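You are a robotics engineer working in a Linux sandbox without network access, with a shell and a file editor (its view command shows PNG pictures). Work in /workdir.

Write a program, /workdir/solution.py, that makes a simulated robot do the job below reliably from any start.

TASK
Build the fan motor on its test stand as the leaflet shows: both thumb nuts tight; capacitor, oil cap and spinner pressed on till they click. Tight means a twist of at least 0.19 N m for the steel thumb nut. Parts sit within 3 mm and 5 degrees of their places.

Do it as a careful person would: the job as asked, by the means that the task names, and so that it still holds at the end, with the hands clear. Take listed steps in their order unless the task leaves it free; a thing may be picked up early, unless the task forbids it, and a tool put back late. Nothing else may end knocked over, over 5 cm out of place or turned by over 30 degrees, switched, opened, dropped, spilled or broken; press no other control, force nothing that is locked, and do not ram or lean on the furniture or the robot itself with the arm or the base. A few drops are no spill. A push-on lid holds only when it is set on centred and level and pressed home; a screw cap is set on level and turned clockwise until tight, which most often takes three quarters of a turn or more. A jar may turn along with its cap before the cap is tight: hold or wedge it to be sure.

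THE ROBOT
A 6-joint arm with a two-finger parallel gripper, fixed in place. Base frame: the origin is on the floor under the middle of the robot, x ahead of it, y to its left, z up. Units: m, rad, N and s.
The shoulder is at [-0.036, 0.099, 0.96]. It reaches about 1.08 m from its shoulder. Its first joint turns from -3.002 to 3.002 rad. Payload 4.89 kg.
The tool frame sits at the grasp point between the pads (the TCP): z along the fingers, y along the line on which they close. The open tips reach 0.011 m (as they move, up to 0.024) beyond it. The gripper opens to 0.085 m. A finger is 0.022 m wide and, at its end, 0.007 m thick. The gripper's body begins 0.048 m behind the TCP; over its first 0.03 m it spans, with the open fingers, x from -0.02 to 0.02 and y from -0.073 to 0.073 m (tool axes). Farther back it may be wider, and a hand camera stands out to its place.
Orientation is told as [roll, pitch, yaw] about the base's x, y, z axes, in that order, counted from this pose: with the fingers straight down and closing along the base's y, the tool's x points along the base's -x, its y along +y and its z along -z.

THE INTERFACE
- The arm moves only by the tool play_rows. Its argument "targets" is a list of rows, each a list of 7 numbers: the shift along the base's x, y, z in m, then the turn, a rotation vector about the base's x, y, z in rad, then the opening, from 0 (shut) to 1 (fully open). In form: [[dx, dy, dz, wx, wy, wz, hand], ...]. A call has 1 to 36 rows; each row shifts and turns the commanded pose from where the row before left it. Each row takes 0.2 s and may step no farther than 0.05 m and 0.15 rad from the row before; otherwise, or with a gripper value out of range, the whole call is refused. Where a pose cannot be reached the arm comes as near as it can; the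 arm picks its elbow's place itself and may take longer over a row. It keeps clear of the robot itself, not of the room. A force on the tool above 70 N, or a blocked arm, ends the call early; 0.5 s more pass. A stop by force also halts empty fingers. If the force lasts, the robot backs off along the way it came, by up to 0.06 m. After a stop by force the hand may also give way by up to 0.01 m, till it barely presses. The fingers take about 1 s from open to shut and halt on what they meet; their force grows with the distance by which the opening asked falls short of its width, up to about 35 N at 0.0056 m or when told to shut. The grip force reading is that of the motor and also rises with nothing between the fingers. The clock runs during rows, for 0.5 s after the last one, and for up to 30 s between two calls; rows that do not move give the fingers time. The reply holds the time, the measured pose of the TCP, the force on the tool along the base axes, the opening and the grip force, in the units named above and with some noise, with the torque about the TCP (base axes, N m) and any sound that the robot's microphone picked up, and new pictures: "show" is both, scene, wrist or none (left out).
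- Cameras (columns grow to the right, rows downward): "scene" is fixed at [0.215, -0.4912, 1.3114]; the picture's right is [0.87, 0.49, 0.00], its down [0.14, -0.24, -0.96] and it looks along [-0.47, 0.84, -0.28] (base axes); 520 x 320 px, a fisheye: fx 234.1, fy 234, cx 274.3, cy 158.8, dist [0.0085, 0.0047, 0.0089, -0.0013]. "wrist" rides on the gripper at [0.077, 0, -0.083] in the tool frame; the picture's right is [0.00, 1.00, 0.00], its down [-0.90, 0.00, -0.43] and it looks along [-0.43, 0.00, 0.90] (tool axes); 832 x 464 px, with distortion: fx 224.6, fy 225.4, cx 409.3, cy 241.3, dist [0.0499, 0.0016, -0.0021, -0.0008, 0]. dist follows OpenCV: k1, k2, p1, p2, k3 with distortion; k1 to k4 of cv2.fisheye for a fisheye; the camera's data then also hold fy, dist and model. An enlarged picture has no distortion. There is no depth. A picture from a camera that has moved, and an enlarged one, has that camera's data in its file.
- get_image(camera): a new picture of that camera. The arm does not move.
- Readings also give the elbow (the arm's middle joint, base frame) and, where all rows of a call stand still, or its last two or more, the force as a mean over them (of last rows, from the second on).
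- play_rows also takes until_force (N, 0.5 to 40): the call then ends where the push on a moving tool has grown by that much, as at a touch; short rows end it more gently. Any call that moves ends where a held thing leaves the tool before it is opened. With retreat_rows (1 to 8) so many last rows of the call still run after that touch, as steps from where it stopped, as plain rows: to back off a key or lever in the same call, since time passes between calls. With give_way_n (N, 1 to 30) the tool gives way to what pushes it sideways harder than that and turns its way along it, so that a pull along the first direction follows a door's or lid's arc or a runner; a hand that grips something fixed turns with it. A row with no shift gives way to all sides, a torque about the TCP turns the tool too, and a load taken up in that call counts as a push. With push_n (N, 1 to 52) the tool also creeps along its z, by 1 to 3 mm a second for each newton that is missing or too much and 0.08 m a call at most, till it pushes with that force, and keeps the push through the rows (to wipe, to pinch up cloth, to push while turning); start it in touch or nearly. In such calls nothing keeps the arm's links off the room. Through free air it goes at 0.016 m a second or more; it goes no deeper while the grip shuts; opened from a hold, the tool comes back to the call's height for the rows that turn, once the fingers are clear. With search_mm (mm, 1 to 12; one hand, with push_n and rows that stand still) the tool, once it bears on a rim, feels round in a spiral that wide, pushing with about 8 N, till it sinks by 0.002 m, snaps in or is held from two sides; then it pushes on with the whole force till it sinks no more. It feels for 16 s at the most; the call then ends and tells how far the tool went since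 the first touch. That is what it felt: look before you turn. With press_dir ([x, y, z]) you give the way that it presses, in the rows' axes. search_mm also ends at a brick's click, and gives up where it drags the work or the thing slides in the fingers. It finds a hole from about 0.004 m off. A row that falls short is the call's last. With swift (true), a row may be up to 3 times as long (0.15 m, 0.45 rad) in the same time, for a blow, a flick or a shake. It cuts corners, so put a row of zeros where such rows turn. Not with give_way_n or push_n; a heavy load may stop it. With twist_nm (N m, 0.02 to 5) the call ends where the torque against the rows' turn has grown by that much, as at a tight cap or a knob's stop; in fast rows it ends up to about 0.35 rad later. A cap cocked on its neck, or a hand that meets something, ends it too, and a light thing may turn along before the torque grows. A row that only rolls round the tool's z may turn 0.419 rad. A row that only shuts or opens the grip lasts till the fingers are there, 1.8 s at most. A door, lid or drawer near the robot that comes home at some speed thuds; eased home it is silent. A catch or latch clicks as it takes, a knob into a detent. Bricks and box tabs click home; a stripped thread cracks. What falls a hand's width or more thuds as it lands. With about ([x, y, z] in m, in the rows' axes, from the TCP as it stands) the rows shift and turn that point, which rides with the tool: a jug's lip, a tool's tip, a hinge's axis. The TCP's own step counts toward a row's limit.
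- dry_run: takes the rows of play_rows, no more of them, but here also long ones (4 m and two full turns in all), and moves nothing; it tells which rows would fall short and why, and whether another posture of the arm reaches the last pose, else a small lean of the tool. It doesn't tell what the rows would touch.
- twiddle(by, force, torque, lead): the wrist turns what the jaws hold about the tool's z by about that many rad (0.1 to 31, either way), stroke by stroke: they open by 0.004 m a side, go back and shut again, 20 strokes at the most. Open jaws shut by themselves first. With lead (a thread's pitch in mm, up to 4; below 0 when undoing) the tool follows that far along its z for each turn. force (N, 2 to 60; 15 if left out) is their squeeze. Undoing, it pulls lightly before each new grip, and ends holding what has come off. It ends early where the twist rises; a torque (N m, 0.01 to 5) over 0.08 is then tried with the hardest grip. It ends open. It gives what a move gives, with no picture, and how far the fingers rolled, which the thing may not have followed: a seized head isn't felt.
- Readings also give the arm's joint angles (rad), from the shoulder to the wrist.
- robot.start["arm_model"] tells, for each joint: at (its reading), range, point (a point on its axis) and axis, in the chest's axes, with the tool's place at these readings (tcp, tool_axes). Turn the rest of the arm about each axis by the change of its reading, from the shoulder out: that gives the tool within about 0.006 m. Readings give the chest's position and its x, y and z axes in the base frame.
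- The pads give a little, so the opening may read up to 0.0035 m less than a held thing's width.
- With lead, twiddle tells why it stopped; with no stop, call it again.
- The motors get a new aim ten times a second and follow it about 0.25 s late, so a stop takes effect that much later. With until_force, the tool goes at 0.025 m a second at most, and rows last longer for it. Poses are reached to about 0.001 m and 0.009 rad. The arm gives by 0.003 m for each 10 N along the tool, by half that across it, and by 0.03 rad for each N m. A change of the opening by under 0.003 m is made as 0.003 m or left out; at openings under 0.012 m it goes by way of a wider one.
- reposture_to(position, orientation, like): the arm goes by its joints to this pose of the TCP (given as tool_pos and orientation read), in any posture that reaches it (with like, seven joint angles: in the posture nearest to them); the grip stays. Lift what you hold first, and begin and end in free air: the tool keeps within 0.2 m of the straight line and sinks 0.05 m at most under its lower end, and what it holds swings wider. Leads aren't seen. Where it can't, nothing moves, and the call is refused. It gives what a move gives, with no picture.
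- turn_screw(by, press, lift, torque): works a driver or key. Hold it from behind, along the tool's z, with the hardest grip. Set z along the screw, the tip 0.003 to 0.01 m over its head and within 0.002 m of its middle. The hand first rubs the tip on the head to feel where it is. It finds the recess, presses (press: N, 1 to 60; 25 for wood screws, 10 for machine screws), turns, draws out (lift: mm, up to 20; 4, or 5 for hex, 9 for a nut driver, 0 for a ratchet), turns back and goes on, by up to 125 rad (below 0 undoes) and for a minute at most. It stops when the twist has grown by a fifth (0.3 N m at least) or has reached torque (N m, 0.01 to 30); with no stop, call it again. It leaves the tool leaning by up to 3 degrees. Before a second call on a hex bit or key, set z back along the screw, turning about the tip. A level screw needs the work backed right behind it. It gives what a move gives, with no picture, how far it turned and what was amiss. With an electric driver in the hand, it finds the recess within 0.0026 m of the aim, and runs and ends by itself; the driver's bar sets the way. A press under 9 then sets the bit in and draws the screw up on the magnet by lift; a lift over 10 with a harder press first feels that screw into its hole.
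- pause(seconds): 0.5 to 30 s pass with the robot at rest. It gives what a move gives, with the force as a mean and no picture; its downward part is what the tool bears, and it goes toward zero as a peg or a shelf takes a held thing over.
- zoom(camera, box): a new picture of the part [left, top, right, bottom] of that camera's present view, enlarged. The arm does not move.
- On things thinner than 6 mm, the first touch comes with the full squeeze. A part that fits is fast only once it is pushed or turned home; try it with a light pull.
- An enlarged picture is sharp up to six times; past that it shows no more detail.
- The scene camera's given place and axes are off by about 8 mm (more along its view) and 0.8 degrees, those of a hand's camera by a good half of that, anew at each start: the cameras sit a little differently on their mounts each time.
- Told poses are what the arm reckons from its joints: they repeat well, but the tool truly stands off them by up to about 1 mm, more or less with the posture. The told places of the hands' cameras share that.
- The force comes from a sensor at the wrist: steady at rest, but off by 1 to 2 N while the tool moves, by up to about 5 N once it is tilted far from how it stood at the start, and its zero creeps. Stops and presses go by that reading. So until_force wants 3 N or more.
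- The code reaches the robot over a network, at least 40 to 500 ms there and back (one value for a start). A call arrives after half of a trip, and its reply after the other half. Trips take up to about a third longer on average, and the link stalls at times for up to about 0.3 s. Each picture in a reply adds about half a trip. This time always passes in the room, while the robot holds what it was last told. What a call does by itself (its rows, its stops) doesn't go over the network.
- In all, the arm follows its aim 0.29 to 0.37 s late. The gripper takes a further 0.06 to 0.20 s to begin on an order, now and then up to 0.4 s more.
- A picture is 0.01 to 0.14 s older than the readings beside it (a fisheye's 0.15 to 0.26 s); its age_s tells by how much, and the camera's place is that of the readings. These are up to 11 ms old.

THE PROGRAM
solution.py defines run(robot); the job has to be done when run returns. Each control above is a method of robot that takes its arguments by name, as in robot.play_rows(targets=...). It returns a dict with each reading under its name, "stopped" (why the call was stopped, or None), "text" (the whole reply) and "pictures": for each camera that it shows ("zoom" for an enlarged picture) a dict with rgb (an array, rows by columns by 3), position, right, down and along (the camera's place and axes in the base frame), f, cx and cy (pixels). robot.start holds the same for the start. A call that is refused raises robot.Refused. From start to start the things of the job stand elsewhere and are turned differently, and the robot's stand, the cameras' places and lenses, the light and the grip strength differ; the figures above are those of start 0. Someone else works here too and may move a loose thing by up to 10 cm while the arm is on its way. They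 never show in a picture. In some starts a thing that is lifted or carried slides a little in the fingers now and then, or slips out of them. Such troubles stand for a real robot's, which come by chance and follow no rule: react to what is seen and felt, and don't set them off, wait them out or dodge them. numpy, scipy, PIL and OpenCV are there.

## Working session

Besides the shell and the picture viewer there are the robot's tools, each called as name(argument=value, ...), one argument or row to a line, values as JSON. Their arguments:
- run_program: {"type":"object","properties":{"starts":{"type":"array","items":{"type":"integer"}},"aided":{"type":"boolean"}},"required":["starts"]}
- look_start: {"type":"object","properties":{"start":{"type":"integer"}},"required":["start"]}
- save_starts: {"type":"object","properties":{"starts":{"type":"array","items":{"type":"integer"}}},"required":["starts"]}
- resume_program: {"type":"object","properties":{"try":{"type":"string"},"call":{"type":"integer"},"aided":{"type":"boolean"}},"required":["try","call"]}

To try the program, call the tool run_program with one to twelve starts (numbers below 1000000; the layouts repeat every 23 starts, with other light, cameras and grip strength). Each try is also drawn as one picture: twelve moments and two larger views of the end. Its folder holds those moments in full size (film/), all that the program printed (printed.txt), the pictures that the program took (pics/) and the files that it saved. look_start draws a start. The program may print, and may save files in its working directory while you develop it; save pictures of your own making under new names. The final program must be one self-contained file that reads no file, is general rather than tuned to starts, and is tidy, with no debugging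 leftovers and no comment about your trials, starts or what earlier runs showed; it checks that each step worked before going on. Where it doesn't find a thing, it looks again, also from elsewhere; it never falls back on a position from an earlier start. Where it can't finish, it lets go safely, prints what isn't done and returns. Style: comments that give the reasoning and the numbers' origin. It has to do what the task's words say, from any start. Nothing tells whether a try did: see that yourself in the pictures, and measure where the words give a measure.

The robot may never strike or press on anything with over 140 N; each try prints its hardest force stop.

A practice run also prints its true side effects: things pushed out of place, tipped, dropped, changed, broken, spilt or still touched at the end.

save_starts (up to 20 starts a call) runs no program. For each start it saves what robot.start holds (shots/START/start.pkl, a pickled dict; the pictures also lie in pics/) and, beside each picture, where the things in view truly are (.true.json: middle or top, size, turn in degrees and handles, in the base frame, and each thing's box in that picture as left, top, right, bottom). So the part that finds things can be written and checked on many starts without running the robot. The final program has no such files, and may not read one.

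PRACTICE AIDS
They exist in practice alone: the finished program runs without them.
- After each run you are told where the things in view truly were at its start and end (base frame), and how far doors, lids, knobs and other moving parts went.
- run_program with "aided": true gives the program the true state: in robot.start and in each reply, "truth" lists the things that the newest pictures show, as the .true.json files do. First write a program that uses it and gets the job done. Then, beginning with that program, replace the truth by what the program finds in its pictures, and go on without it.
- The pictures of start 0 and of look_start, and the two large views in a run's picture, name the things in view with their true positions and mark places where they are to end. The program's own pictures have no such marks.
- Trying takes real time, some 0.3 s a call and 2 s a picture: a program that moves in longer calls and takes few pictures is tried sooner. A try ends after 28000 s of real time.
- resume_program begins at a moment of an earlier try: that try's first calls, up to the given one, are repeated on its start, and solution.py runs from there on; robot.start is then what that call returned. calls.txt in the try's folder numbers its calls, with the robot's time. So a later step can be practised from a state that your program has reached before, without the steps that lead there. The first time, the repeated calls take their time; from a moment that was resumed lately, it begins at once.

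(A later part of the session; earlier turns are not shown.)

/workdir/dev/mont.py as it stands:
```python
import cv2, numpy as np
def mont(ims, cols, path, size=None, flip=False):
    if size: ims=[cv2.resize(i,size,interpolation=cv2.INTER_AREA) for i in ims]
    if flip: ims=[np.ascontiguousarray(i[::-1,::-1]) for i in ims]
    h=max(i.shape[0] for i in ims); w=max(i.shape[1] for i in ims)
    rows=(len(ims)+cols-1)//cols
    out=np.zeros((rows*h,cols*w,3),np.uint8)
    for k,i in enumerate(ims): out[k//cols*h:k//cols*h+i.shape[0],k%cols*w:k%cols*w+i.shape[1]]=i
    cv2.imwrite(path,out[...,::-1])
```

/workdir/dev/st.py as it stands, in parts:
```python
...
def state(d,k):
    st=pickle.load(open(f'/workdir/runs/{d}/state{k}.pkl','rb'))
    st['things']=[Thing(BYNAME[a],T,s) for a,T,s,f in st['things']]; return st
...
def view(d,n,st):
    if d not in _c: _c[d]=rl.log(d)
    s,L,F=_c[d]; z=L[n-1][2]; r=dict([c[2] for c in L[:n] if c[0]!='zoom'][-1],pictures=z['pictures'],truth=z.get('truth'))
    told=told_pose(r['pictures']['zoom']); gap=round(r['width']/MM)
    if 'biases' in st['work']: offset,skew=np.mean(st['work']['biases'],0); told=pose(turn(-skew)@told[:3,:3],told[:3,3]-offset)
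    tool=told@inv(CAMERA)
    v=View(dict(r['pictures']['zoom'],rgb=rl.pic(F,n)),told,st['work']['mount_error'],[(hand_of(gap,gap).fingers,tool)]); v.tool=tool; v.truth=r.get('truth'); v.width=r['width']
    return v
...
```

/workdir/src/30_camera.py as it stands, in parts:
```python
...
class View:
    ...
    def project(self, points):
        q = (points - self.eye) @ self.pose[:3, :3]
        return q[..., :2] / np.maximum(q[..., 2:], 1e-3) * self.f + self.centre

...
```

run_program(
  starts=[37,39,40,41,43],
  aided=true,
)

```text
start 37: the program ran to its end; ended at 2533 s after 1299 calls; force stops 0; side effects: none; picture: runs/028_start37/film.png
truly, at the start (base frame, m): motor test stand middle [0.605, 0.546, 0.812], turned -133.0 degrees; rubber mount middle [0.262, 0.672, 0.776], turned -45.0 degrees; rubber mount middle [0.307, 0.641, 0.776], turned -57.0 degrees; red rear bracket middle [0.434, 0.632, 0.787], turned 104.0 degrees; sleeve bearing middle [0.327, 0.582, 0.776], turned -116.0 degrees; felt ring middle [0.308, 0.718, 0.778], turned -45.0 degrees; sleeve bearing middle [0.419, 0.55, 0.776], turned -25.0 degrees; felt ring middle [0.35, 0.675, 0.778], turned -45.0 degrees; wound stator middle [0.506, 0.711, 0.785], turned 114.0 degrees; cage rotor middle [0.721, 0.555, 0.777], turned -156.0 degrees; yellow spacer middle [0.712, 0.543, 0.765], turned 48.0 degrees; silver front bracket middle [0.382, 0.757, 0.782], turned -45.0 degrees; teal fan blade middle [0.883, 0.351, 0.783], turned 48.0 degrees; steel thumb nut middle [0.558, 0.367, 0.769], turned -148.0 degrees; steel thumb nut middle [0.668, 0.256, 0.778], turned 119.0 degrees; black oil cap middle [0.811, 0.194, 0.775], turned -92.0 degrees
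truly, at the end (base frame, m): motor test stand middle [0.605, 0.546, 0.812], turned -133.0 degrees; rubber mount middle [0.58, 0.52, 0.781], turned -156.0 degrees; red rear bracket middle [0.605, 0.546, 0.8], turned 46.0 degrees; wound stator middle [0.605, 0.547, 0.821], turned 46.0 degrees; silver front bracket middle [0.605, 0.546, 0.843], turned -134.0 degrees; teal fan blade middle [0.605, 0.547, 0.885], turned 46.0 degrees; steel thumb nut middle [0.63, 0.572, 0.86], turned -164.0 degrees; black oil cap middle [0.605, 0.546, 0.859], turned -13.0 degrees; cream spinner middle [0.605, 0.547, 0.911], turned 103.0 degrees; blue run capacitor middle [0.532, 0.527, 0.794], turned -87.0 degrees; stator board middle [0.396, 0.679, 0.769], turned -45.0 degrees; rotor board middle [0.765, 0.334, 0.775], turned -46.0 degrees
capacitor: it slipped out of the fingers; trying again
capacitor: the fingers met something; trying again
capacitor: the fingers met something; trying again
capacitor fitted
rubber mount fitted
rubber mount fitted
red bracket: it slipped out of the fingers; trying again
red bracket: it slipped out of the fingers; trying again
red bracket fitted
bearing fitted
felt ring: it slipped out of the fingers; trying again
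felt ring fitted
stator fitted
rotor fitted
spacer: it slipped out of the fingers; trying again
spacer fitted
silver bracket fitted
thumb nut fitted
thumb nut: it slipped out of the fingers; trying again
thumb nut fitted
bearing fitted
felt ring fitted
oil cap fitted
fan blade: it slipped out of the fingers; trying again
fan blade fitted
spinner: it slipped out of the fingers; trying again
spinner fitted

start 39: the program ran to its end; ended at 3177 s after 1456 calls; force stops 0; side effects: none; picture: runs/028_start39/film.png
truly, at the start (base frame, m): motor test stand middle [0.532, 0.729, 0.812], turned 47.0 degrees; rubber mount middle [0.469, 0.866, 0.768], turned 135.0 degrees; rubber mount middle [0.237, 0.793, 0.776], turned -96.0 degrees; red rear bracket middle [0.343, 0.753, 0.788], turned -45.0 degrees; sleeve bearing middle [0.201, 0.778, 0.776], turned 26.0 degrees; felt ring middle [0.237, 0.859, 0.778], turned -45.0 degrees; sleeve bearing middle [0.258, 0.891, 0.776], turned 125.0 degrees; felt ring middle [0.279, 0.817, 0.778], turned -45.0 degrees; wound stator middle [0.394, 0.824, 0.785], turned 29.0 degrees; cage rotor middle [0.753, 0.712, 0.777], turned 136.0 degrees; yellow spacer middle [0.621, 0.572, 0.774], turned 122.0 degrees; silver front bracket middle [0.311, 0.898, 0.782], turned -45.0 degrees; teal fan blade middle [0.775, 0.53, 0.783], turned -135.0 degrees; steel thumb nut middle [0.488, 0.508, 0.769], turned 78.0 degrees; steel thumb nut middle [0.726, 0.378, 0.778], turned -65.0 degrees; black oil cap middle [0.616, 0.405, 0.777], turned 145.0 degrees
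truly, at the end (base frame, m): motor test stand middle [0.532, 0.729, 0.812], turned 47.0 degrees; rubber mount middle [0.508, 0.703, 0.781], turned -112.0 degrees; red rear bracket middle [0.532, 0.729, 0.8], turned -133.0 degrees; wound stator middle [0.532, 0.729, 0.821], turned 46.0 degrees; cage rotor middle [0.533, 0.729, 0.85], turned -123.0 degrees; silver front bracket middle [0.533, 0.729, 0.843], turned 46.0 degrees; teal fan blade middle [0.533, 0.729, 0.885], turned -44.0 degrees; steel thumb nut middle [0.557, 0.755, 0.86], turned 60.0 degrees; black oil cap middle [0.533, 0.729, 0.859], turned -172.0 degrees; cream spinner middle [0.533, 0.729, 0.911], turned 77.0 degrees; blue run capacitor middle [0.605, 0.748, 0.794], turned 148.0 degrees; rotor board middle [0.698, 0.478, 0.775], turned -41.0 degrees
capacitor: it slipped out of the fingers; trying again
capacitor fitted
rubber mount: it slipped out of the fingers; trying again
rubber mount fitted
rubber mount fitted
red bracket: it slipped out of the fingers; trying again
red bracket fitted
bearing fitted
felt ring fitted
stator fitted
rotor fitted
spacer: it slipped out of the fingers; trying again
spacer fitted
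silver bracket: it slipped out of the fingers; trying again
silver bracket fitted
thumb nut fitted
thumb nut fitted
bearing: it slipped out of the fingers; trying again
the bearing is not where it was; trying again
bearing fitted
felt ring: it slipped out of the fingers; trying again
felt ring fitted
oil cap: it slipped out of the fingers; trying again
oil cap fitted
fan blade: it slipped out of the fingers; trying again
fan blade fitted
spinner: it slipped out of the fingers; trying again
spinner fitted

start 40: the program ran to its end; ended at 991 s after 548 calls; force stops 0; side effects: mount on the floor; picture: runs/028_start40/film.png
truly, at the start (base frame, m): motor test stand middle [0.54, 0.557, 0.812], turned 180.0 degrees; rubber mount middle [0.191, 0.672, 0.776], turned -45.0 degrees; rubber mount middle [0.198, 0.616, 0.768], turned 136.0 degrees; red rear bracket middle [0.321, 0.613, 0.788], turned -47.0 degrees; sleeve bearing middle [0.384, 0.75, 0.776], turned -119.0 degrees; felt ring middle [0.237, 0.718, 0.778], turned -45.0 degrees; sleeve bearing middle [0.417, 0.492, 0.767], turned -120.0 degrees; felt ring middle [0.279, 0.675, 0.778], turned -45.0 degrees; wound stator middle [0.415, 0.661, 0.785], turned 26.0 degrees; cage rotor middle [0.669, 0.481, 0.833], turned 141.0 degrees; yellow spacer middle [0.625, 0.439, 0.774], turned 26.0 degrees; silver front bracket middle [0.311, 0.757, 0.782], turned -45.0 degrees; teal fan blade middle [0.79, 0.396, 0.783], turned -73.0 degrees; steel thumb nut middle [0.495, 0.321, 0.77], turned 37.0 degrees; steel thumb nut middle [0.743, 0.194, 0.77], turned 37.0 degrees; black oil cap middle [0.673, 0.245, 0.777], turned -105.0 degrees
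truly, at the end (base frame, m): motor test stand middle [0.54, 0.558, 0.812], turned 180.0 degrees; rubber mount middle [0.576, 0.557, 0.781], turned -33.0 degrees; red rear bracket middle [0.321, 0.613, 0.788], turned -47.0 degrees; sleeve bearing middle [0.384, 0.75, 0.776], turned -119.0 degrees; felt ring middle [0.237, 0.718, 0.778], turned -45.0 degrees; sleeve bearing middle [0.417, 0.492, 0.767], turned -120.0 degrees; felt ring middle [0.279, 0.675, 0.778], turned -45.0 degrees; wound stator middle [0.415, 0.661, 0.785], turned 26.0 degrees; cage rotor middle [0.669, 0.481, 0.833], turned 141.0 degrees; yellow spacer middle [0.625, 0.439, 0.774], turned 26.0 degrees; silver front bracket middle [0.311, 0.757, 0.782], turned -45.0 degrees; teal fan blade middle [0.79, 0.396, 0.783], turned -73.0 degrees; steel thumb nut middle [0.495, 0.321, 0.77], turned 37.0 degrees; steel thumb nut middle [0.743, 0.194, 0.77], turned 37.0 degrees; black oil cap middle [0.673, 0.245, 0.777], turned -105.0 degrees; cream spinner middle [0.652, 0.151, 0.774], turned -47.0 degrees
capacitor: it slipped out of the fingers; trying again
capacitor fitted
rubber mount: it slipped out of the fingers; trying again
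rubber mount fitted
rubber mount: it slipped out of the fingers; trying again
rubber mount: the fingers did not close on it as they should; trying again
rubber mount: it slipped out of the fingers; trying again
stopped: the rubber mount cannot be gripped where it lies. Not done: rubber mount, red bracket, bearing, felt ring, stator, rotor, spacer, silver bracket, thumb nut, thumb nut, bearing, felt ring, oil cap, fan blade, spinner

start 41: the program ran to its end; ended at 2195 s after 1137 calls; force stops 0; side effects: none; picture: runs/028_start41/film.png
truly, at the start (base frame, m): motor test stand middle [0.527, 0.653, 0.812], turned -74.0 degrees; rubber mount middle [0.162, 0.756, 0.776], turned -152.0 degrees; rubber mount middle [0.198, 0.735, 0.776], turned -45.0 degrees; red rear bracket middle [0.307, 0.718, 0.788], turned -45.0 degrees; sleeve bearing middle [0.335, 0.637, 0.767], turned -165.0 degrees; felt ring middle [0.201, 0.824, 0.778], turned -45.0 degrees; sleeve bearing middle [0.297, 0.61, 0.767], turned 164.0 degrees; felt ring middle [0.244, 0.781, 0.778], turned -45.0 degrees; wound stator middle [0.42, 0.841, 0.784], turned 125.0 degrees; cage rotor middle [0.64, 0.548, 0.832], turned -45.0 degrees; yellow spacer middle [0.614, 0.491, 0.774], turned 62.0 degrees; silver front bracket middle [0.275, 0.863, 0.782], turned -45.0 degrees; teal fan blade middle [0.749, 0.363, 0.783], turned -146.0 degrees; steel thumb nut middle [0.541, 0.44, 0.778], turned -114.0 degrees; steel thumb nut middle [0.809, 0.476, 0.77], turned 111.0 degrees; black oil cap middle [0.579, 0.302, 0.775], turned -159.0 degrees
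truly, at the end (base frame, m): motor test stand middle [0.526, 0.653, 0.812], turned -75.0 degrees; red rear bracket middle [0.526, 0.653, 0.8], turned 105.0 degrees; sleeve bearing middle [0.297, 0.61, 0.767], turned 164.0 degrees; felt ring middle [0.244, 0.781, 0.778], turned -45.0 degrees; wound stator middle [0.526, 0.653, 0.821], turned 106.0 degrees; cage rotor middle [0.526, 0.653, 0.85], turned -3.0 degrees; silver front bracket middle [0.526, 0.653, 0.843], turned -75.0 degrees; teal fan blade middle [0.749, 0.363, 0.783], turned -146.0 degrees; steel thumb nut middle [0.517, 0.687, 0.86], turned -40.0 degrees; steel thumb nut middle [0.838, 0.49, 0.772], turned 180.0 degrees; black oil cap middle [0.579, 0.302, 0.775], turned -159.0 degrees; blue run capacitor middle [0.505, 0.58, 0.794], turned -161.0 degrees; rotor board middle [0.65, 0.432, 0.775], turned -45.0 degrees
capacitor: it slipped out of the fingers; trying again
capacitor fitted
rubber mount fitted
rubber mount fitted
red bracket: it slipped out of the fingers; trying again
red bracket fitted
bearing: it slipped out of the fingers; trying again
bearing fitted
felt ring: it slipped out of the fingers; trying again
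felt ring fitted
stator: it slipped out of the fingers; trying again
stator fitted
rotor: it slipped out of the fingers; trying again
rotor fitted
spacer: it slipped out of the fingers; trying again
spacer fitted
silver bracket: it slipped out of the fingers; trying again
silver bracket fitted
thumb nut: it slipped out of the fingers; trying again
thumb nut fitted
thumb nut: it slipped out of the fingers; trying again
stopped: no thumb nut was found. Not done: thumb nut, bearing, felt ring, oil cap, fan blade, spinner

start 43: the program crashed; ended at 1966 s after 986 calls; force stops 0; side effects: none; picture: runs/028_start43/film.png
truly, at the start (base frame, m): motor test stand middle [0.481, 0.626, 0.812], turned -138.0 degrees; rubber mount middle [0.118, 0.74, 0.776], turned -45.0 degrees; rubber mount middle [0.285, 0.695, 0.776], turned -47.0 degrees; red rear bracket middle [0.327, 0.641, 0.779], turned 55.0 degrees; sleeve bearing middle [0.214, 0.69, 0.776], turned -128.0 degrees; felt ring middle [0.164, 0.786, 0.778], turned -45.0 degrees; sleeve bearing middle [0.392, 0.803, 0.767], turned 117.0 degrees; felt ring middle [0.207, 0.744, 0.778], turned -45.0 degrees; wound stator middle [0.341, 0.752, 0.785], turned -45.0 degrees; cage rotor middle [0.484, 0.563, 0.778], turned -132.0 degrees; yellow spacer middle [0.575, 0.447, 0.774], turned 83.0 degrees; silver front bracket middle [0.238, 0.825, 0.782], turned -45.0 degrees; teal fan blade middle [0.748, 0.349, 0.783], turned -17.0 degrees; steel thumb nut middle [0.441, 0.454, 0.769], turned -162.0 degrees; steel thumb nut middle [0.542, 0.332, 0.778], turned 155.0 degrees; black oil cap middle [0.563, 0.287, 0.777], turned -43.0 degrees
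truly, at the end (base frame, m): motor test stand middle [0.481, 0.626, 0.812], turned -138.0 degrees; rubber mount middle [0.455, 0.602, 0.781], turned 163.0 degrees; red rear bracket middle [0.481, 0.626, 0.8], turned 42.0 degrees; felt ring middle [0.164, 0.786, 0.778], turned -45.0 degrees; sleeve bearing middle [0.392, 0.803, 0.767], turned 117.0 degrees; wound stator middle [0.48, 0.626, 0.821], turned 42.0 degrees; cage rotor middle [0.481, 0.627, 0.85], turned 7.0 degrees; silver front bracket middle [0.481, 0.626, 0.843], turned 42.0 degrees; teal fan blade middle [0.761, 0.346, 0.781], turned -17.0 degrees; steel thumb nut middle [0.427, 0.4, 0.773], turned 88.0 degrees; steel thumb nut middle [0.542, 0.332, 0.778], turned 155.0 degrees; black oil cap middle [0.563, 0.287, 0.777], turned -43.0 degrees; cream spinner middle [0.565, 0.381, 0.779], turned 100.0 degrees; blue run capacitor middle [0.407, 0.614, 0.794], turned 112.0 degrees; rotor board middle [0.606, 0.383, 0.775], turned -43.0 degrees; stator board middle [0.252, 0.748, 0.769], turned -45.0 degrees
74, in <module>
  File "solution.py", line 2301, in run
    else: _run(_Rec(robot))
          ~~~~^^^^^^^^^^^^^
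  File "solution.py", line 2195, in run
    builder.fit(step)
    ~~~~~~~~~~~^^^^^^
  File "solution.py", line 2280, in _f
    return _fit(s,step)
  File "solution.py", line 2239, in g
    try: r=f(s,*a,**k)
           ~^^^^^^^^^^
  File "solution.py", line 2173, in fit
    self.convey(thing, step, shunned)
    ~~~~~~~~~~~^^^^^^^^^^^^^^^^^^^^^^
  File "solution.py", line 2153, in convey
    self.insert(step, move.goal)
    ~~~~~~~~~~~^^^^^^^^^^^^^^^^^
  File "solution.py", line 2239, in g
    try: r=f(s,*a,**k)
           ~^^^^^^^^^^
  File "solution.py", line 1967, in insert
    if not carrier.bring(shift(z=0.012) @ above):
           ~~~~~~~~~~~~~^^^^^^^^^^^^^^^^^^^^^^^^
  File "solution.py", line 2313, in _b
    try: return _bring(s,goal)
                ~~~~~~^^^^^^^^
  File "solution.py", line 1848, in bring
    if all(self.carry(leg) for leg in self.work.route(target, load, self.thing)):
       ~~~^^^^^^^^^^^^^^^^^^^^^^^^^^^^^^^^^^^^^^^^^^^^^^^^^^^^^^^^^^^^^^^^^^^^^^
  File "solution.py", line 1848, in <genexpr>
    if all(self.carry(leg) for leg in self.work.route(target, load, self.thing)):
           ~~~~~~~~~~^^^^^
  File "solution.py", line 1840, in carry
    self.check()
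    ~~~~~~~~~~^^
  File "solution.py", line 1835, in check
    self.give_up("it slipped out of the fingers")
    ~~~~~~~~~~~~^^^^^^^^^^^^^^^^^^^^^^^^^^^^^^^^^
  File "solution.py", line 1830, in give_up
    self.let_go()
    ~~~~~~~~~~~^^
  File "solution.py", line 1827, in let_go
    arm.follow(pose(p=0.02 * way_out(arm.tool)) @ arm.tool, step=0.008)
    ~~~~~~~~~~^^^^^^^^^^^^^^^^^^^^^^^^^^^^^^^^^^^^^^^^^^^^^^^^^^^^^^^^^
  File "solution.py", line 236, in follow
    return not path or self.play(self.rows(path) + [self.row()], **options)
                       ~~~~~~~~~^^^^^^^^^^^^^^^^^^^^^^^^^^^^^^^^^^^^^^^^^^^
  File "solution.py", line 2323, in _p
    _say('  DROP %s at %s'%(c.thing.kind.name,at(inv(c.work.stand.pose)@c.part,c.thing.kind.core)/MM)); _play(s,[s.row()]*2); return False
                                                                        ^^^^^^
  File "solution.py", line 1786, in part
    return self.arm.tool @ self.held
           ~~~~~~~~~~~~~~^~~~~~~~~~~
ValueError: matmul: Input operand 1 does not have enough dimensions (has 0, gufunc core with signature (n?,k),(k,m?)->(n?,m?) requires 1)
```

```bash
cd /workdir; ./tr.sh 028_start40 2 | cut -c1-220; echo; ./tr.sh 028_start41 11 | cut -c1-220; echo;  ./tr.sh 028_start37 0 0 | cut -c1-220
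```

```text
STEP 2 rubber mount at call 224
 #229 confirm rubber mount True s0.80 [202.52 620.86 767.95] tilt90.2 yaw-43.9 |[0.3 0.2 0.1] tilt 90 (est 90)
 #236 hold still- s0.75/0.75 moved [-0.05 -0.05 0.07] [0.09 0.26 0.11] |[0.1 0.1 0.2] tilt 91 (est 90)
 #237 take c11.3 w18.0/15.6 ff8 phi55 pick35 place55 goal [36. 0. 29.5] tilt0.0 yaw-150.0 last look s0.85
 #239 t490 [71.05 -7.37 128.22] F [-0.7 1. -0.4] Tz-0.07 w29.3 heard: thud 
 DROP rubber mount at [70.49 -8.22 135.15]
 #242 insert raised Mishap('rubber mount: it slipped out of the fingers')
 #257 seat rubber mount None s0.80 [70.75 -7.26 128.14] tilt8.5 yaw-148.6 |[49.6 -27. -113.] tilt 90 (est 9)
 #263 confirm rubber mount False s0.80 [468.88 565.16 888.1] tilt8.5 yaw31.3 |[49.6 -27. -113.] tilt 90 (est 9)
 #281 confirm rubber mount True s0.42 [470.89 767.87 845.33] tilt60.0 yaw-12.0 |[44.3 -233.5 -66.9] tilt 90 (est 60)
 #281 seek rubber mount
 #289 take raised Mishap('rubber mount: the fingers did not close on it as they should')
 #296 confirm rubber mount False s0.42 [470.89 767.87 845.33] tilt60.0 yaw-12.0 |[44.3 -233.5 -66.9] tilt 90 (est 60)
 #313 confirm rubber mount False s0.47 [640.48 651.5 793.87] tilt46.6 yaw-8.6 |[-67.9 -98.3 -17.7] tilt 0 (est 47)
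 #372 confirm rubber mount True s0.75 [512.98 541.84 781.87] tilt90.8 yaw64.7 |[-0.2 0.3 0.2] tilt 90 (est 91)
 #372 seek rubber mount cpu14
 #380 hold still- s0.82/0.82 moved [-0.55 0.37 -0.24] [0.09 -2.39 0.] |[0.1 -0.5 0.9] tilt 90 (est 91)
 #381 take c11.9 w14.0/12.7 ff11 phi90 pick29 place0 goal [-288.19 465.86 8.97] tilt90.0 yaw96.9 last look s0.86
 #385 hold still1.00 s- moved [0. 0. 0.] [0. 0. 0.] |[-0.8 -0. 0.4] tilt 90 (est 90)
 #387 t734 u3.5 [-288.12 465.41 8.21] F [0.3 -0.5 0.8] Tz0.00 w12.7 T13
 #389 set_down [826.75 91.75 768.17] tilt89.9 yaw-83.1
 #395 confirm rubber mount True s0.78 [826.45 90.26 767.96] tilt90.4 yaw-82.5 |[-0.5 -0.4 0.1] tilt 90 (est 90)
 #402 hold still- s0.55/0.55 moved [-0.08 0.04 -0.18] [-0.05 0.84 0.05] |[-0.1 0. -0.1] tilt 90 (est 90)
 #403 take c10.1 w18.0/15.6 ff10 phi47 pick42 place48 goal [36. -0. 21.5] tilt0.0 yaw30.0 last look s0.81
 #405 t771 [-241.89 400.08 128.68] F [-0.4 1.1 -0.2] Tz-0.07 w13.1 heard: thud, thud stopped in row 5: the held thing left the tool; the commanded pose is 
 #406 t773 [-240.13 399.95 131.18] F [-0.4 0.9 0.] Tz-0.04 w25.3 heard: thud, thud, thud, thud 
 #407 insert raised Mishap('rubber mount: it slipped out of the fingers')
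 #414 confirm rubber mount False s0.78 [780.66 157.18 888.64] tilt87.7 yaw110.6 |[-198.5 403.2 -107.9] tilt 0 (est 88)
 #431 confirm rubber mount False s0.40 [618.77 379.84 823.98] tilt84.5 yaw45.6 |[-37.2 173. -43.6] tilt 0 (est 84)
 #489 confirm rubber mount False s0.47 [138.31 942.59 893.72] tilt47.1 yaw-8.1 |[435.6 -390.2 -117.5] tilt 0 (est 47)
 #546 confirm rubber mount True s0.46 [72. 1105.98 764.95] tilt30.2 yaw-5.7 |[502.5 -552.2 10.] tilt 0 (est 30)
 #546 seek rubber mount cpu22
 #546 fit raised Trouble('the rubber mount cannot be gripped where it lies')


STEP 11 thumb nut at call 996
 #1002 confirm thumb nut True s0.76 [808.58 476.38 759.63] tilt3.4 yaw-25.6 |[0. -0.8 0.9] tilt 4 (est 3)
 #1009 hold still- s0.79/0.79 moved [0.13 0.27 0.07] [0.04 0.31 -0.07] |[0.2 -0.7 1.] tilt 4 (est 4)
 #1010 take c1.9 w25.0/24.8 ff28 phi6 pick3 place6 goal [36. -0. 96.3] tilt0.0 yaw165.0 last look s0.77
 DROP thumb nut at [245.61 225.24 129.05]
 #1014 insert raised Mishap('thumb nut: it slipped out of the fingers')
 #1021 confirm thumb nut False s0.76 [808.29 476.18 875.16] tilt3.6 yaw49.5 |[29.2 13.5 -112.6] tilt 90 (est 4)
 #1135 seek raised Trouble('no thumb nut was found')
 #1135 fit raised Trouble('no thumb nut was found')


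STEP 0 capacitor at call 62
 #68 confirm capacitor True s0.70 [445.6 833.32 772.37] tilt89.2 yaw40.1
 #75 hold still- s0.65/0.65 moved [0.26 0.12 -0.08] [-0.82 -0.59 0.02]
 #76 take c7.7 w40.0/40.0 ff36 phi91 pick11 place0 goal [87.83 -492.26 12.97] tilt90.0 yaw124.5 last look s0.66
 DROP capacitor at [16.97 -400.06 72.85]
 #81 set_down raised Mishap('capacitor: it slipped out of the fingers')
 #88 confirm capacitor False s0.70 [297.19 826.98 833.33] tilt92.4 yaw12.3
 #106 confirm capacitor True s0.68 [345.82 850.6 773.52] tilt91.1 yaw22.8
 #106 seek capacitor
 #111 t207 u6 [-52.72 -415.41 32.02] F [0.2 -0.5 1.1] Tz0.03 w47.3 T3
 #113 take raised Mishap('capacitor: the fingers met something')
 #120 confirm capacitor True s0.68 [345.82 851.11 772.62] tilt90.2 yaw22.8
 #125 t234 u6 [-59.94 -412.63 33.7] F [1.5 0.5 1.2] Tz-0.17 w47.3 T4
 #127 take raised Mishap('capacitor: the fingers met something')
 #133 confirm capacitor True s0.66 [345.92 851.02 772.74] tilt89.8 yaw22.8
 #140 hold still- s0.64/0.64 moved [0.09 0.12 0.04] [0.06 0.79 0.06]
 #141 take c9.1 w26.0/25.7 ff37 phi104 pick15 place15 goal [87.85 -492.29 12.97] tilt90.0 yaw36.8 last look s0.72
 #146 t276 u3.5 [88.11 -491.95 12.83] F [0.5 0.7 1.4] Tz-0.01 w25.7 T13
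 #148 set_down [185.71 818.56 772.66] tilt89.7 yaw114.2
 #155 confirm capacitor True s0.56 [189.32 818.57 772.8] tilt89.8 yaw-8.7
 #162 hold still- s0.81/0.81 moved [0.08 0.17 0.02] [0.2 -0.04 0.14]
 #163 take c4.9 w26.0/25.9 ff37 phi48 pick42 place48 goal [64. -40. 13.5] tilt0.0 yaw-135.0 last look s0.81
 #172 t320 u12 [63.95 -39.98 15.7] F [-0.3 0.3 1.3] Tz0.03 w25.9 T10
 #173 t324 u30 [64.24 -39.86 14.53] F [-2.4 -3. 29.1] Tz0.00 w25.9 heard: snap 
 #182 seat capacitor 0.9 s0.75 [64.19 -39.7 14.38] tilt0.3 yaw-134.9
 #182 fit DONE capacitor t338 mem485 cpu31
```

```bash
cd /workdir; for r in 37 39 40 41 43; do echo == $r; grep -E -A5 "DROP|left the tool" runs/028_start$r/trace.txt | grep -E "DROP|left the tool|confirm.*True|seat|seek" | sed -E 's/stopped in row//; s/the held thing left the tool.*//; s/yaw[-0-9.]* //; s/ +/ /g; s/true d//' | cut -c1-120; done
```

```text
== 37
 DROP capacitor at [ 16.97 -400.06 72.85]
 #106 confirm capacitor True s0.68 [345.82 850.6 773.52] tilt91.1 cpu1
 #106 seek capacitor cpu6
 DROP red bracket at [ 55.92 -183.52 139.23]
 #291 confirm red bracket True s0.76 [431.58 630.87 775.37] tilt9.7 | [-0. -0.3 0.8] tilt 10 (est 10) cpu1
 #291 seek red bracket cpu5
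 #299 t596 until=15 [ 56.43 -183.58 40.67] F [ 1.1 0.6 -0.7] Tz0.01 w0.0 6: 
 #307 confirm red bracket True s0.83 [431.5 630.46 775.43] tilt10.1 | [-0. 0.1 0.8] tilt 10 (est 10) cpu6
 DROP felt ring at [ 81.57 -273.87 122.51]
 #410 confirm felt ring True s0.89 [350.38 675.79 774.73] tilt0.0 | [ 0.6 0.2 -0.2] tilt 0 (est 0) cpu1
 #410 seek felt ring cpu5
 DROP spacer at [ -6.31 5.51 167.5 ]
 #565 seat spacer None s0.83 [ -5.99 5.49 162.11] tilt0.2 | [ 132.2 -26.9 -161.4] tilt 90 (est 0) cpu3
 DROP thumb nut at [ 88.96 97.63 128.41]
 #885 confirm thumb nut True s0.85 [640.96 336.08 768.82] tilt0.1 | [ 0.1 -0.1 -0.3] tilt 0 (est 0) cpu1
 #885 seek thumb nut cpu5
 DROP fan blade at [ -9.53 82.11 166.7 ]
 #1193 confirm fan blade True s0.78 [728.31 455.34 790.86] tilt0.0 | [-0.3 -0.3 0.1] tilt 0 (est 0) cpu1
 #1193 seek fan blade cpu10
 DROP spinner at [ 9.29 57.43 171.87]
 #1271 confirm spinner True s0.83 [672.92 443.22 759.82] tilt0.0 cpu2
 #1271 seek spinner cpu6
== 39
 DROP capacitor at [-18.72 -76.77 146.04]
 #111 confirm capacitor True s0.64 [596.95 704.96 773.32] tilt90.9 cpu1
 #111 seek capacitor cpu5
 DROP rubber mount at [-156.35 259.31 103.54]
 #179 confirm rubber mount True s0.95 [236.05 793.37 768.83] tilt0.0 | [-0. -0.4 0.2] tilt 0 (est 0) cpu1
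 #179 seek rubber mount cpu3
 DROP red bracket at [-48.27 66.64 139.03]
 #296 confirm red bracket True s0.80 [424.16 742.94 771.94] tilt3.9 | [0.4 0.5 0.1] tilt 4 (est 4) cpu1
 #296 seek red bracket cpu5
 DROP spacer at [ -53.4 -172.31 142.89]
 #524 confirm spacer True s0.83 [601.95 593.08 766.25] tilt89.8 | [ 0.3 -0.1 -0.3] tilt 90 (est 90) cpu1
 #524 seek spacer cpu7
 DROP silver bracket at [ -2.7 36.08 178.42]
 #612 seat silver bracket None s0.73 [ -3.27 36.13 162.13] tilt1.9 | [ -25.9 18. -153.6] tilt 12 (est 2) cpu15
 DROP bearing at [-38.32 168.83 169.14]
 #1101 confirm bearing True s0.90 [321.54 853.2 768.95] tilt0.0 | [ 0.5 -0.2 0. ] tilt 0 (est 0) cpu1
 #1101 seek bearing cpu6
 DROP felt ring at [-107.84 305.31 166.44]
 #1204 confirm felt ring True s0.93 [236.37 858.65 774.92] tilt0.0 | [-0.4 0.4 -0.4] tilt 0 (est 0) cpu1
 #1204 seek felt ring cpu5
 DROP oil cap at [-178.6 -282.72 145.91]
 #1279 confirm oil cap True s0.91 [616.37 405. 769.05] tilt0.0 | [-0.4 0. -0.5] tilt 0 (est 0) cpu1
 #1279 seek oil cap cpu6
 DROP fan blade at [ 7.57 -140.42 166.21]
 #1351 confirm fan blade True s0.76 [691.53 594.7 791.07] tilt0.0 | [-0.5 0.3 -0.1] tilt 0 (est 0) cpu1
 #1351 seek fan blade cpu8
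 DROP spinner at [ -59.33 -185.24 171.97]
 #1428 confirm spinner True s0.70 [650.76 504.83 768.82] tilt0.0 cpu2
 #1428 seek spinner cpu6
== 40
 DROP capacitor at [ 190.62 -230.08 118.98]
 #104 confirm capacitor True s0.67 [334.06 803.71 781.73] tilt89.8 cpu1
 #104 seek capacitor cpu4
 DROP rubber mount at [ 349.39 -112.95 104.03]
 #196 confirm rubber mount True s0.87 [190.32 672.53 768.54] tilt0.0 | [0.7 0.5 0.5] tilt 0 (est 0) cpu1
 #196 seek rubber mount cpu3
 DROP rubber mount at [ 70.49 -8.22 135.15]
 #257 seat rubber mount None s0.80 [ 70.75 -7.26 128.14] tilt8.5 | [ 49.6 -27. -113. ] tilt 90 (est 9) cpu4
 #281 confirm rubber mount True s0.42 [470.89 767.87 845.33] tilt60.0 | [ 44.3 -233.5 -66.9] tilt 90 (est 60) cpu1
 #405 t771 [-241.89 400.08 128.68] F [-0.4 1.1 -0.2] Tz-0.07 w13.1 heard: thud, thud 5: 
== 41
 DROP capacitor at [-283.6 -132.36 118.59]
 #115 confirm capacitor True s0.66 [302.23 887.52 781.08] tilt90.3 cpu1
 #115 seek capacitor cpu3
 DROP red bracket at [-120.58 -194.82 138.66]
 #282 confirm red bracket True s0.70 [306.67 718. 775.12] tilt0.0 | [ 0.3 -1. 0.9] tilt 0 (est 0) cpu1
 #282 seek red bracket cpu5
 DROP bearing at [-15.14 -80.52 119.31]
 #358 confirm bearing True s0.65 [386.35 652.9 766.56] tilt89.9 | [ 0.4 -0.9 1.4] tilt 90 (est 90) cpu1
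 #358 seek bearing cpu4
 DROP felt ring at [-251.75 -267.39 122.67]
 #451 confirm felt ring True s0.79 [200.7 825.29 773.8 ] tilt0.0 | [ 0.3 -0.3 0.7] tilt 0 (est 0) cpu1
 #451 seek felt ring cpu5
 DROP stator at [-198.91 -60.11 143.99]
 #537 confirm stator True s0.53 [420.08 836.14 767.18] tilt16.9 | [ 0.6 -0.4 0.5] tilt 17 (est 17) cpu8
 #537 seek stator cpu14
 DROP rotor at [130.63 82.68 162.18]
 #607 confirm rotor True s0.46 [640.31 548.88 770.51] tilt0.7 | [ 0.4 -0.6 1.5] tilt 0 (est 1) cpu2
 #607 seek rotor cpu5
 DROP spacer at [ -0.46 0.27 167.23]
 #670 seat spacer None s0.91 [ -0.45 0.3 161.73] tilt0.1 | [ -8.4 -143. -160.3] tilt 90 (est 0) cpu4
 DROP silver bracket at [-71.94 -51.75 178.5 ]
 #769 confirm silver bracket True s0.62 [387.7 761.12 773.81] tilt54.1 | [ 0.5 -0.2 1.3] tilt 54 (est 54) cpu1
 #769 seek silver bracket cpu52
 DROP thumb nut at [207.48 -42.16 143.72]
 #839 confirm thumb nut True s0.83 [540.86 442.12 768.3 ] tilt0.0 | [ 0.1 -0.1 0.2] tilt 0 (est 0) cpu1
 #839 seek thumb nut cpu3
 DROP thumb nut at [245.61 225.24 129.05]
 #1135 seek raised Trouble('no thumb nut was found')
== 43
 DROP rubber mount at [-15.44 -28.49 137.63]
 #137 seat rubber mount None s0.90 [-16.57 -28.87 130.79] tilt6.8 | [ -0. 1. -116.5] tilt 180 (est 7) cpu4
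 #161 confirm rubber mount True s0.91 [474.12 659.2 773.44] tilt0.0 | [-0.1 -0.2 0.6] tilt 180 (est 0) cpu1
 DROP rubber mount at [ 146.77 -227.24 122.48]
 #234 confirm rubber mount True s0.93 [161.25 722.9 768.26] tilt0.0 | [-0.2 0.1 0.7] tilt 0 (est 0) cpu1
 #234 seek rubber mount cpu4
 #255 t513 until=3.5 [35.2 -0.11 79.77] F [ 0. 0.3 -0.1] Tz0.00 w12.8 13: 
 #264 seat rubber mount 5.4 s0.72 [36.2 -0.17 18.89] tilt2.9 | [-0.6 0.4 0.3] tilt 4 (est 3) cpu0
 DROP bearing at [ 60.28 -87.08 119.29]
 #518 confirm bearing True s0.89 [334.69 661.33 768.52] tilt0.0 | [-0.7 0.7 0.5] tilt 0 (est 0) cpu1
 #518 seek bearing cpu5
 #526 t1078 until=15 [ 86.4 -123.85 38.42] F [ 0.7 0.2 -1. ] Tz-0.02 w0.0 8: 
 #554 confirm bearing True s0.93 [331.38 660.85 768.76] tilt0.0 | [-0.4 0.2 0.2] tilt 0 (est 0) cpu1
 #554 seek bearing cpu4
 DROP felt ring at [ 127.39 -271.01 121.84]
 #623 confirm felt ring True s0.88 [206.58 743.92 774.87] tilt0.0 | [-0.6 0.1 -0.4] tilt 0 (est 0) cpu1
 #623 seek felt ring cpu4
 DROP stator at [ 22.52 -187.05 144.59]
 #694 confirm stator True s0.59 [341.21 751.67 768.45] tilt0.0 | [-0.2 0.3 0.6] tilt 0 (est 0) cpu1
 #694 seek stator cpu5
 DROP rotor at [ 48.44 369.46 123.14]
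 #766 confirm rotor True s0.44 [681.08 344.13 788.62] tilt92.9 | [0.2 0. 0.4] tilt 94 (est 93) cpu2
 #766 seek rotor cpu5
 DROP silver bracket at [ 19.15 -124.15 177.62]
 #938 confirm silver bracket True s0.70 [353.27 732.69 774.17] tilt54.0 | [-0.2 -0.1 0.9] tilt 54 (est 54) cpu1
 #938 seek silver bracket cpu58
 #984 t1962 [145.6 101.42 176.05] F [0. 0.1 0.2] Tz-0.03 w0.0 heard: thud 7: 
 _say(' DROP %s at %s'%(c.thing.kind.name,at(inv(c.work.stand.pose)@c.part,c.thing.kind.core)/MM)); _play(s,[s.row()]*2)
```

```bash
cd /workdir/dev; export OMP_NUM_THREADS=1 OPENBLAS_NUM_THREADS=1; python3 - <<'E'
from ws import *
d='028_start41'; s,L,F=rl.log(d); print([n for n in F if 1014<n<1050])
st=state(d,11); zs=[n for n in F if 1021<n][:4]; V=[view(d,n,st) for n in zs]; c=np.array([.838,.49,.772])
from mont import mont
mont([v.rgb for v in V],2,'/tmp/m.png',(760,424)); print([v.project(c) for v in V],V[0].size)
E
```

```text
[1018, 1021, 1024, 1027, 1030, 1033, 1036, 1039, 1042, 1045, 1048]
[array([392.1207, 276.3162]), array([456.6066, 272.1019]), array([392.3259, 180.5918]), array([347.9982, 184.9792])] [832 461]
```

View /tmp/m.png

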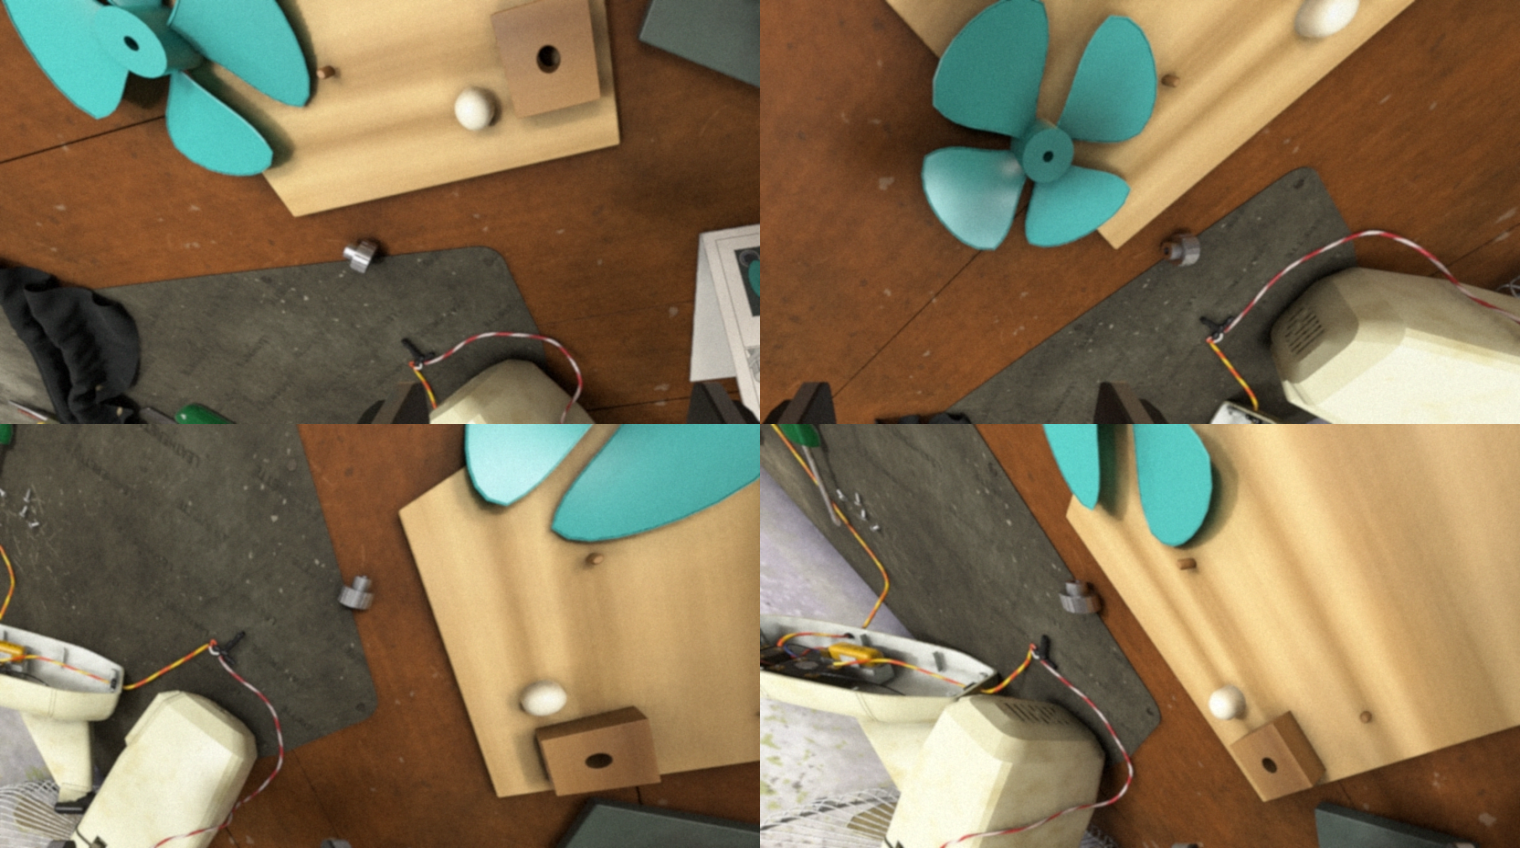

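```bash
cd /workdir/dev; export OMP_NUM_THREADS=1 OPENBLAS_NUM_THREADS=1; python3 - <<'E'
from ws import *
from mont import mont
out=[]
for d,k,lo,hi in (('028_start37',0,113,126),('028_start40',2,263,290)):
    s,L,F=rl.log(d); zs=[n for n in F if lo<n<hi]; print(zs); out+=[rl.pic(F,n) for n in (zs[:3] if k==0 else zs[:6])]
mont(out,3,'/tmp/m.png',(560,312))
E
```

```text
[117, 120, 124]
[266, 269, 272, 275, 278, 281, 285]
```

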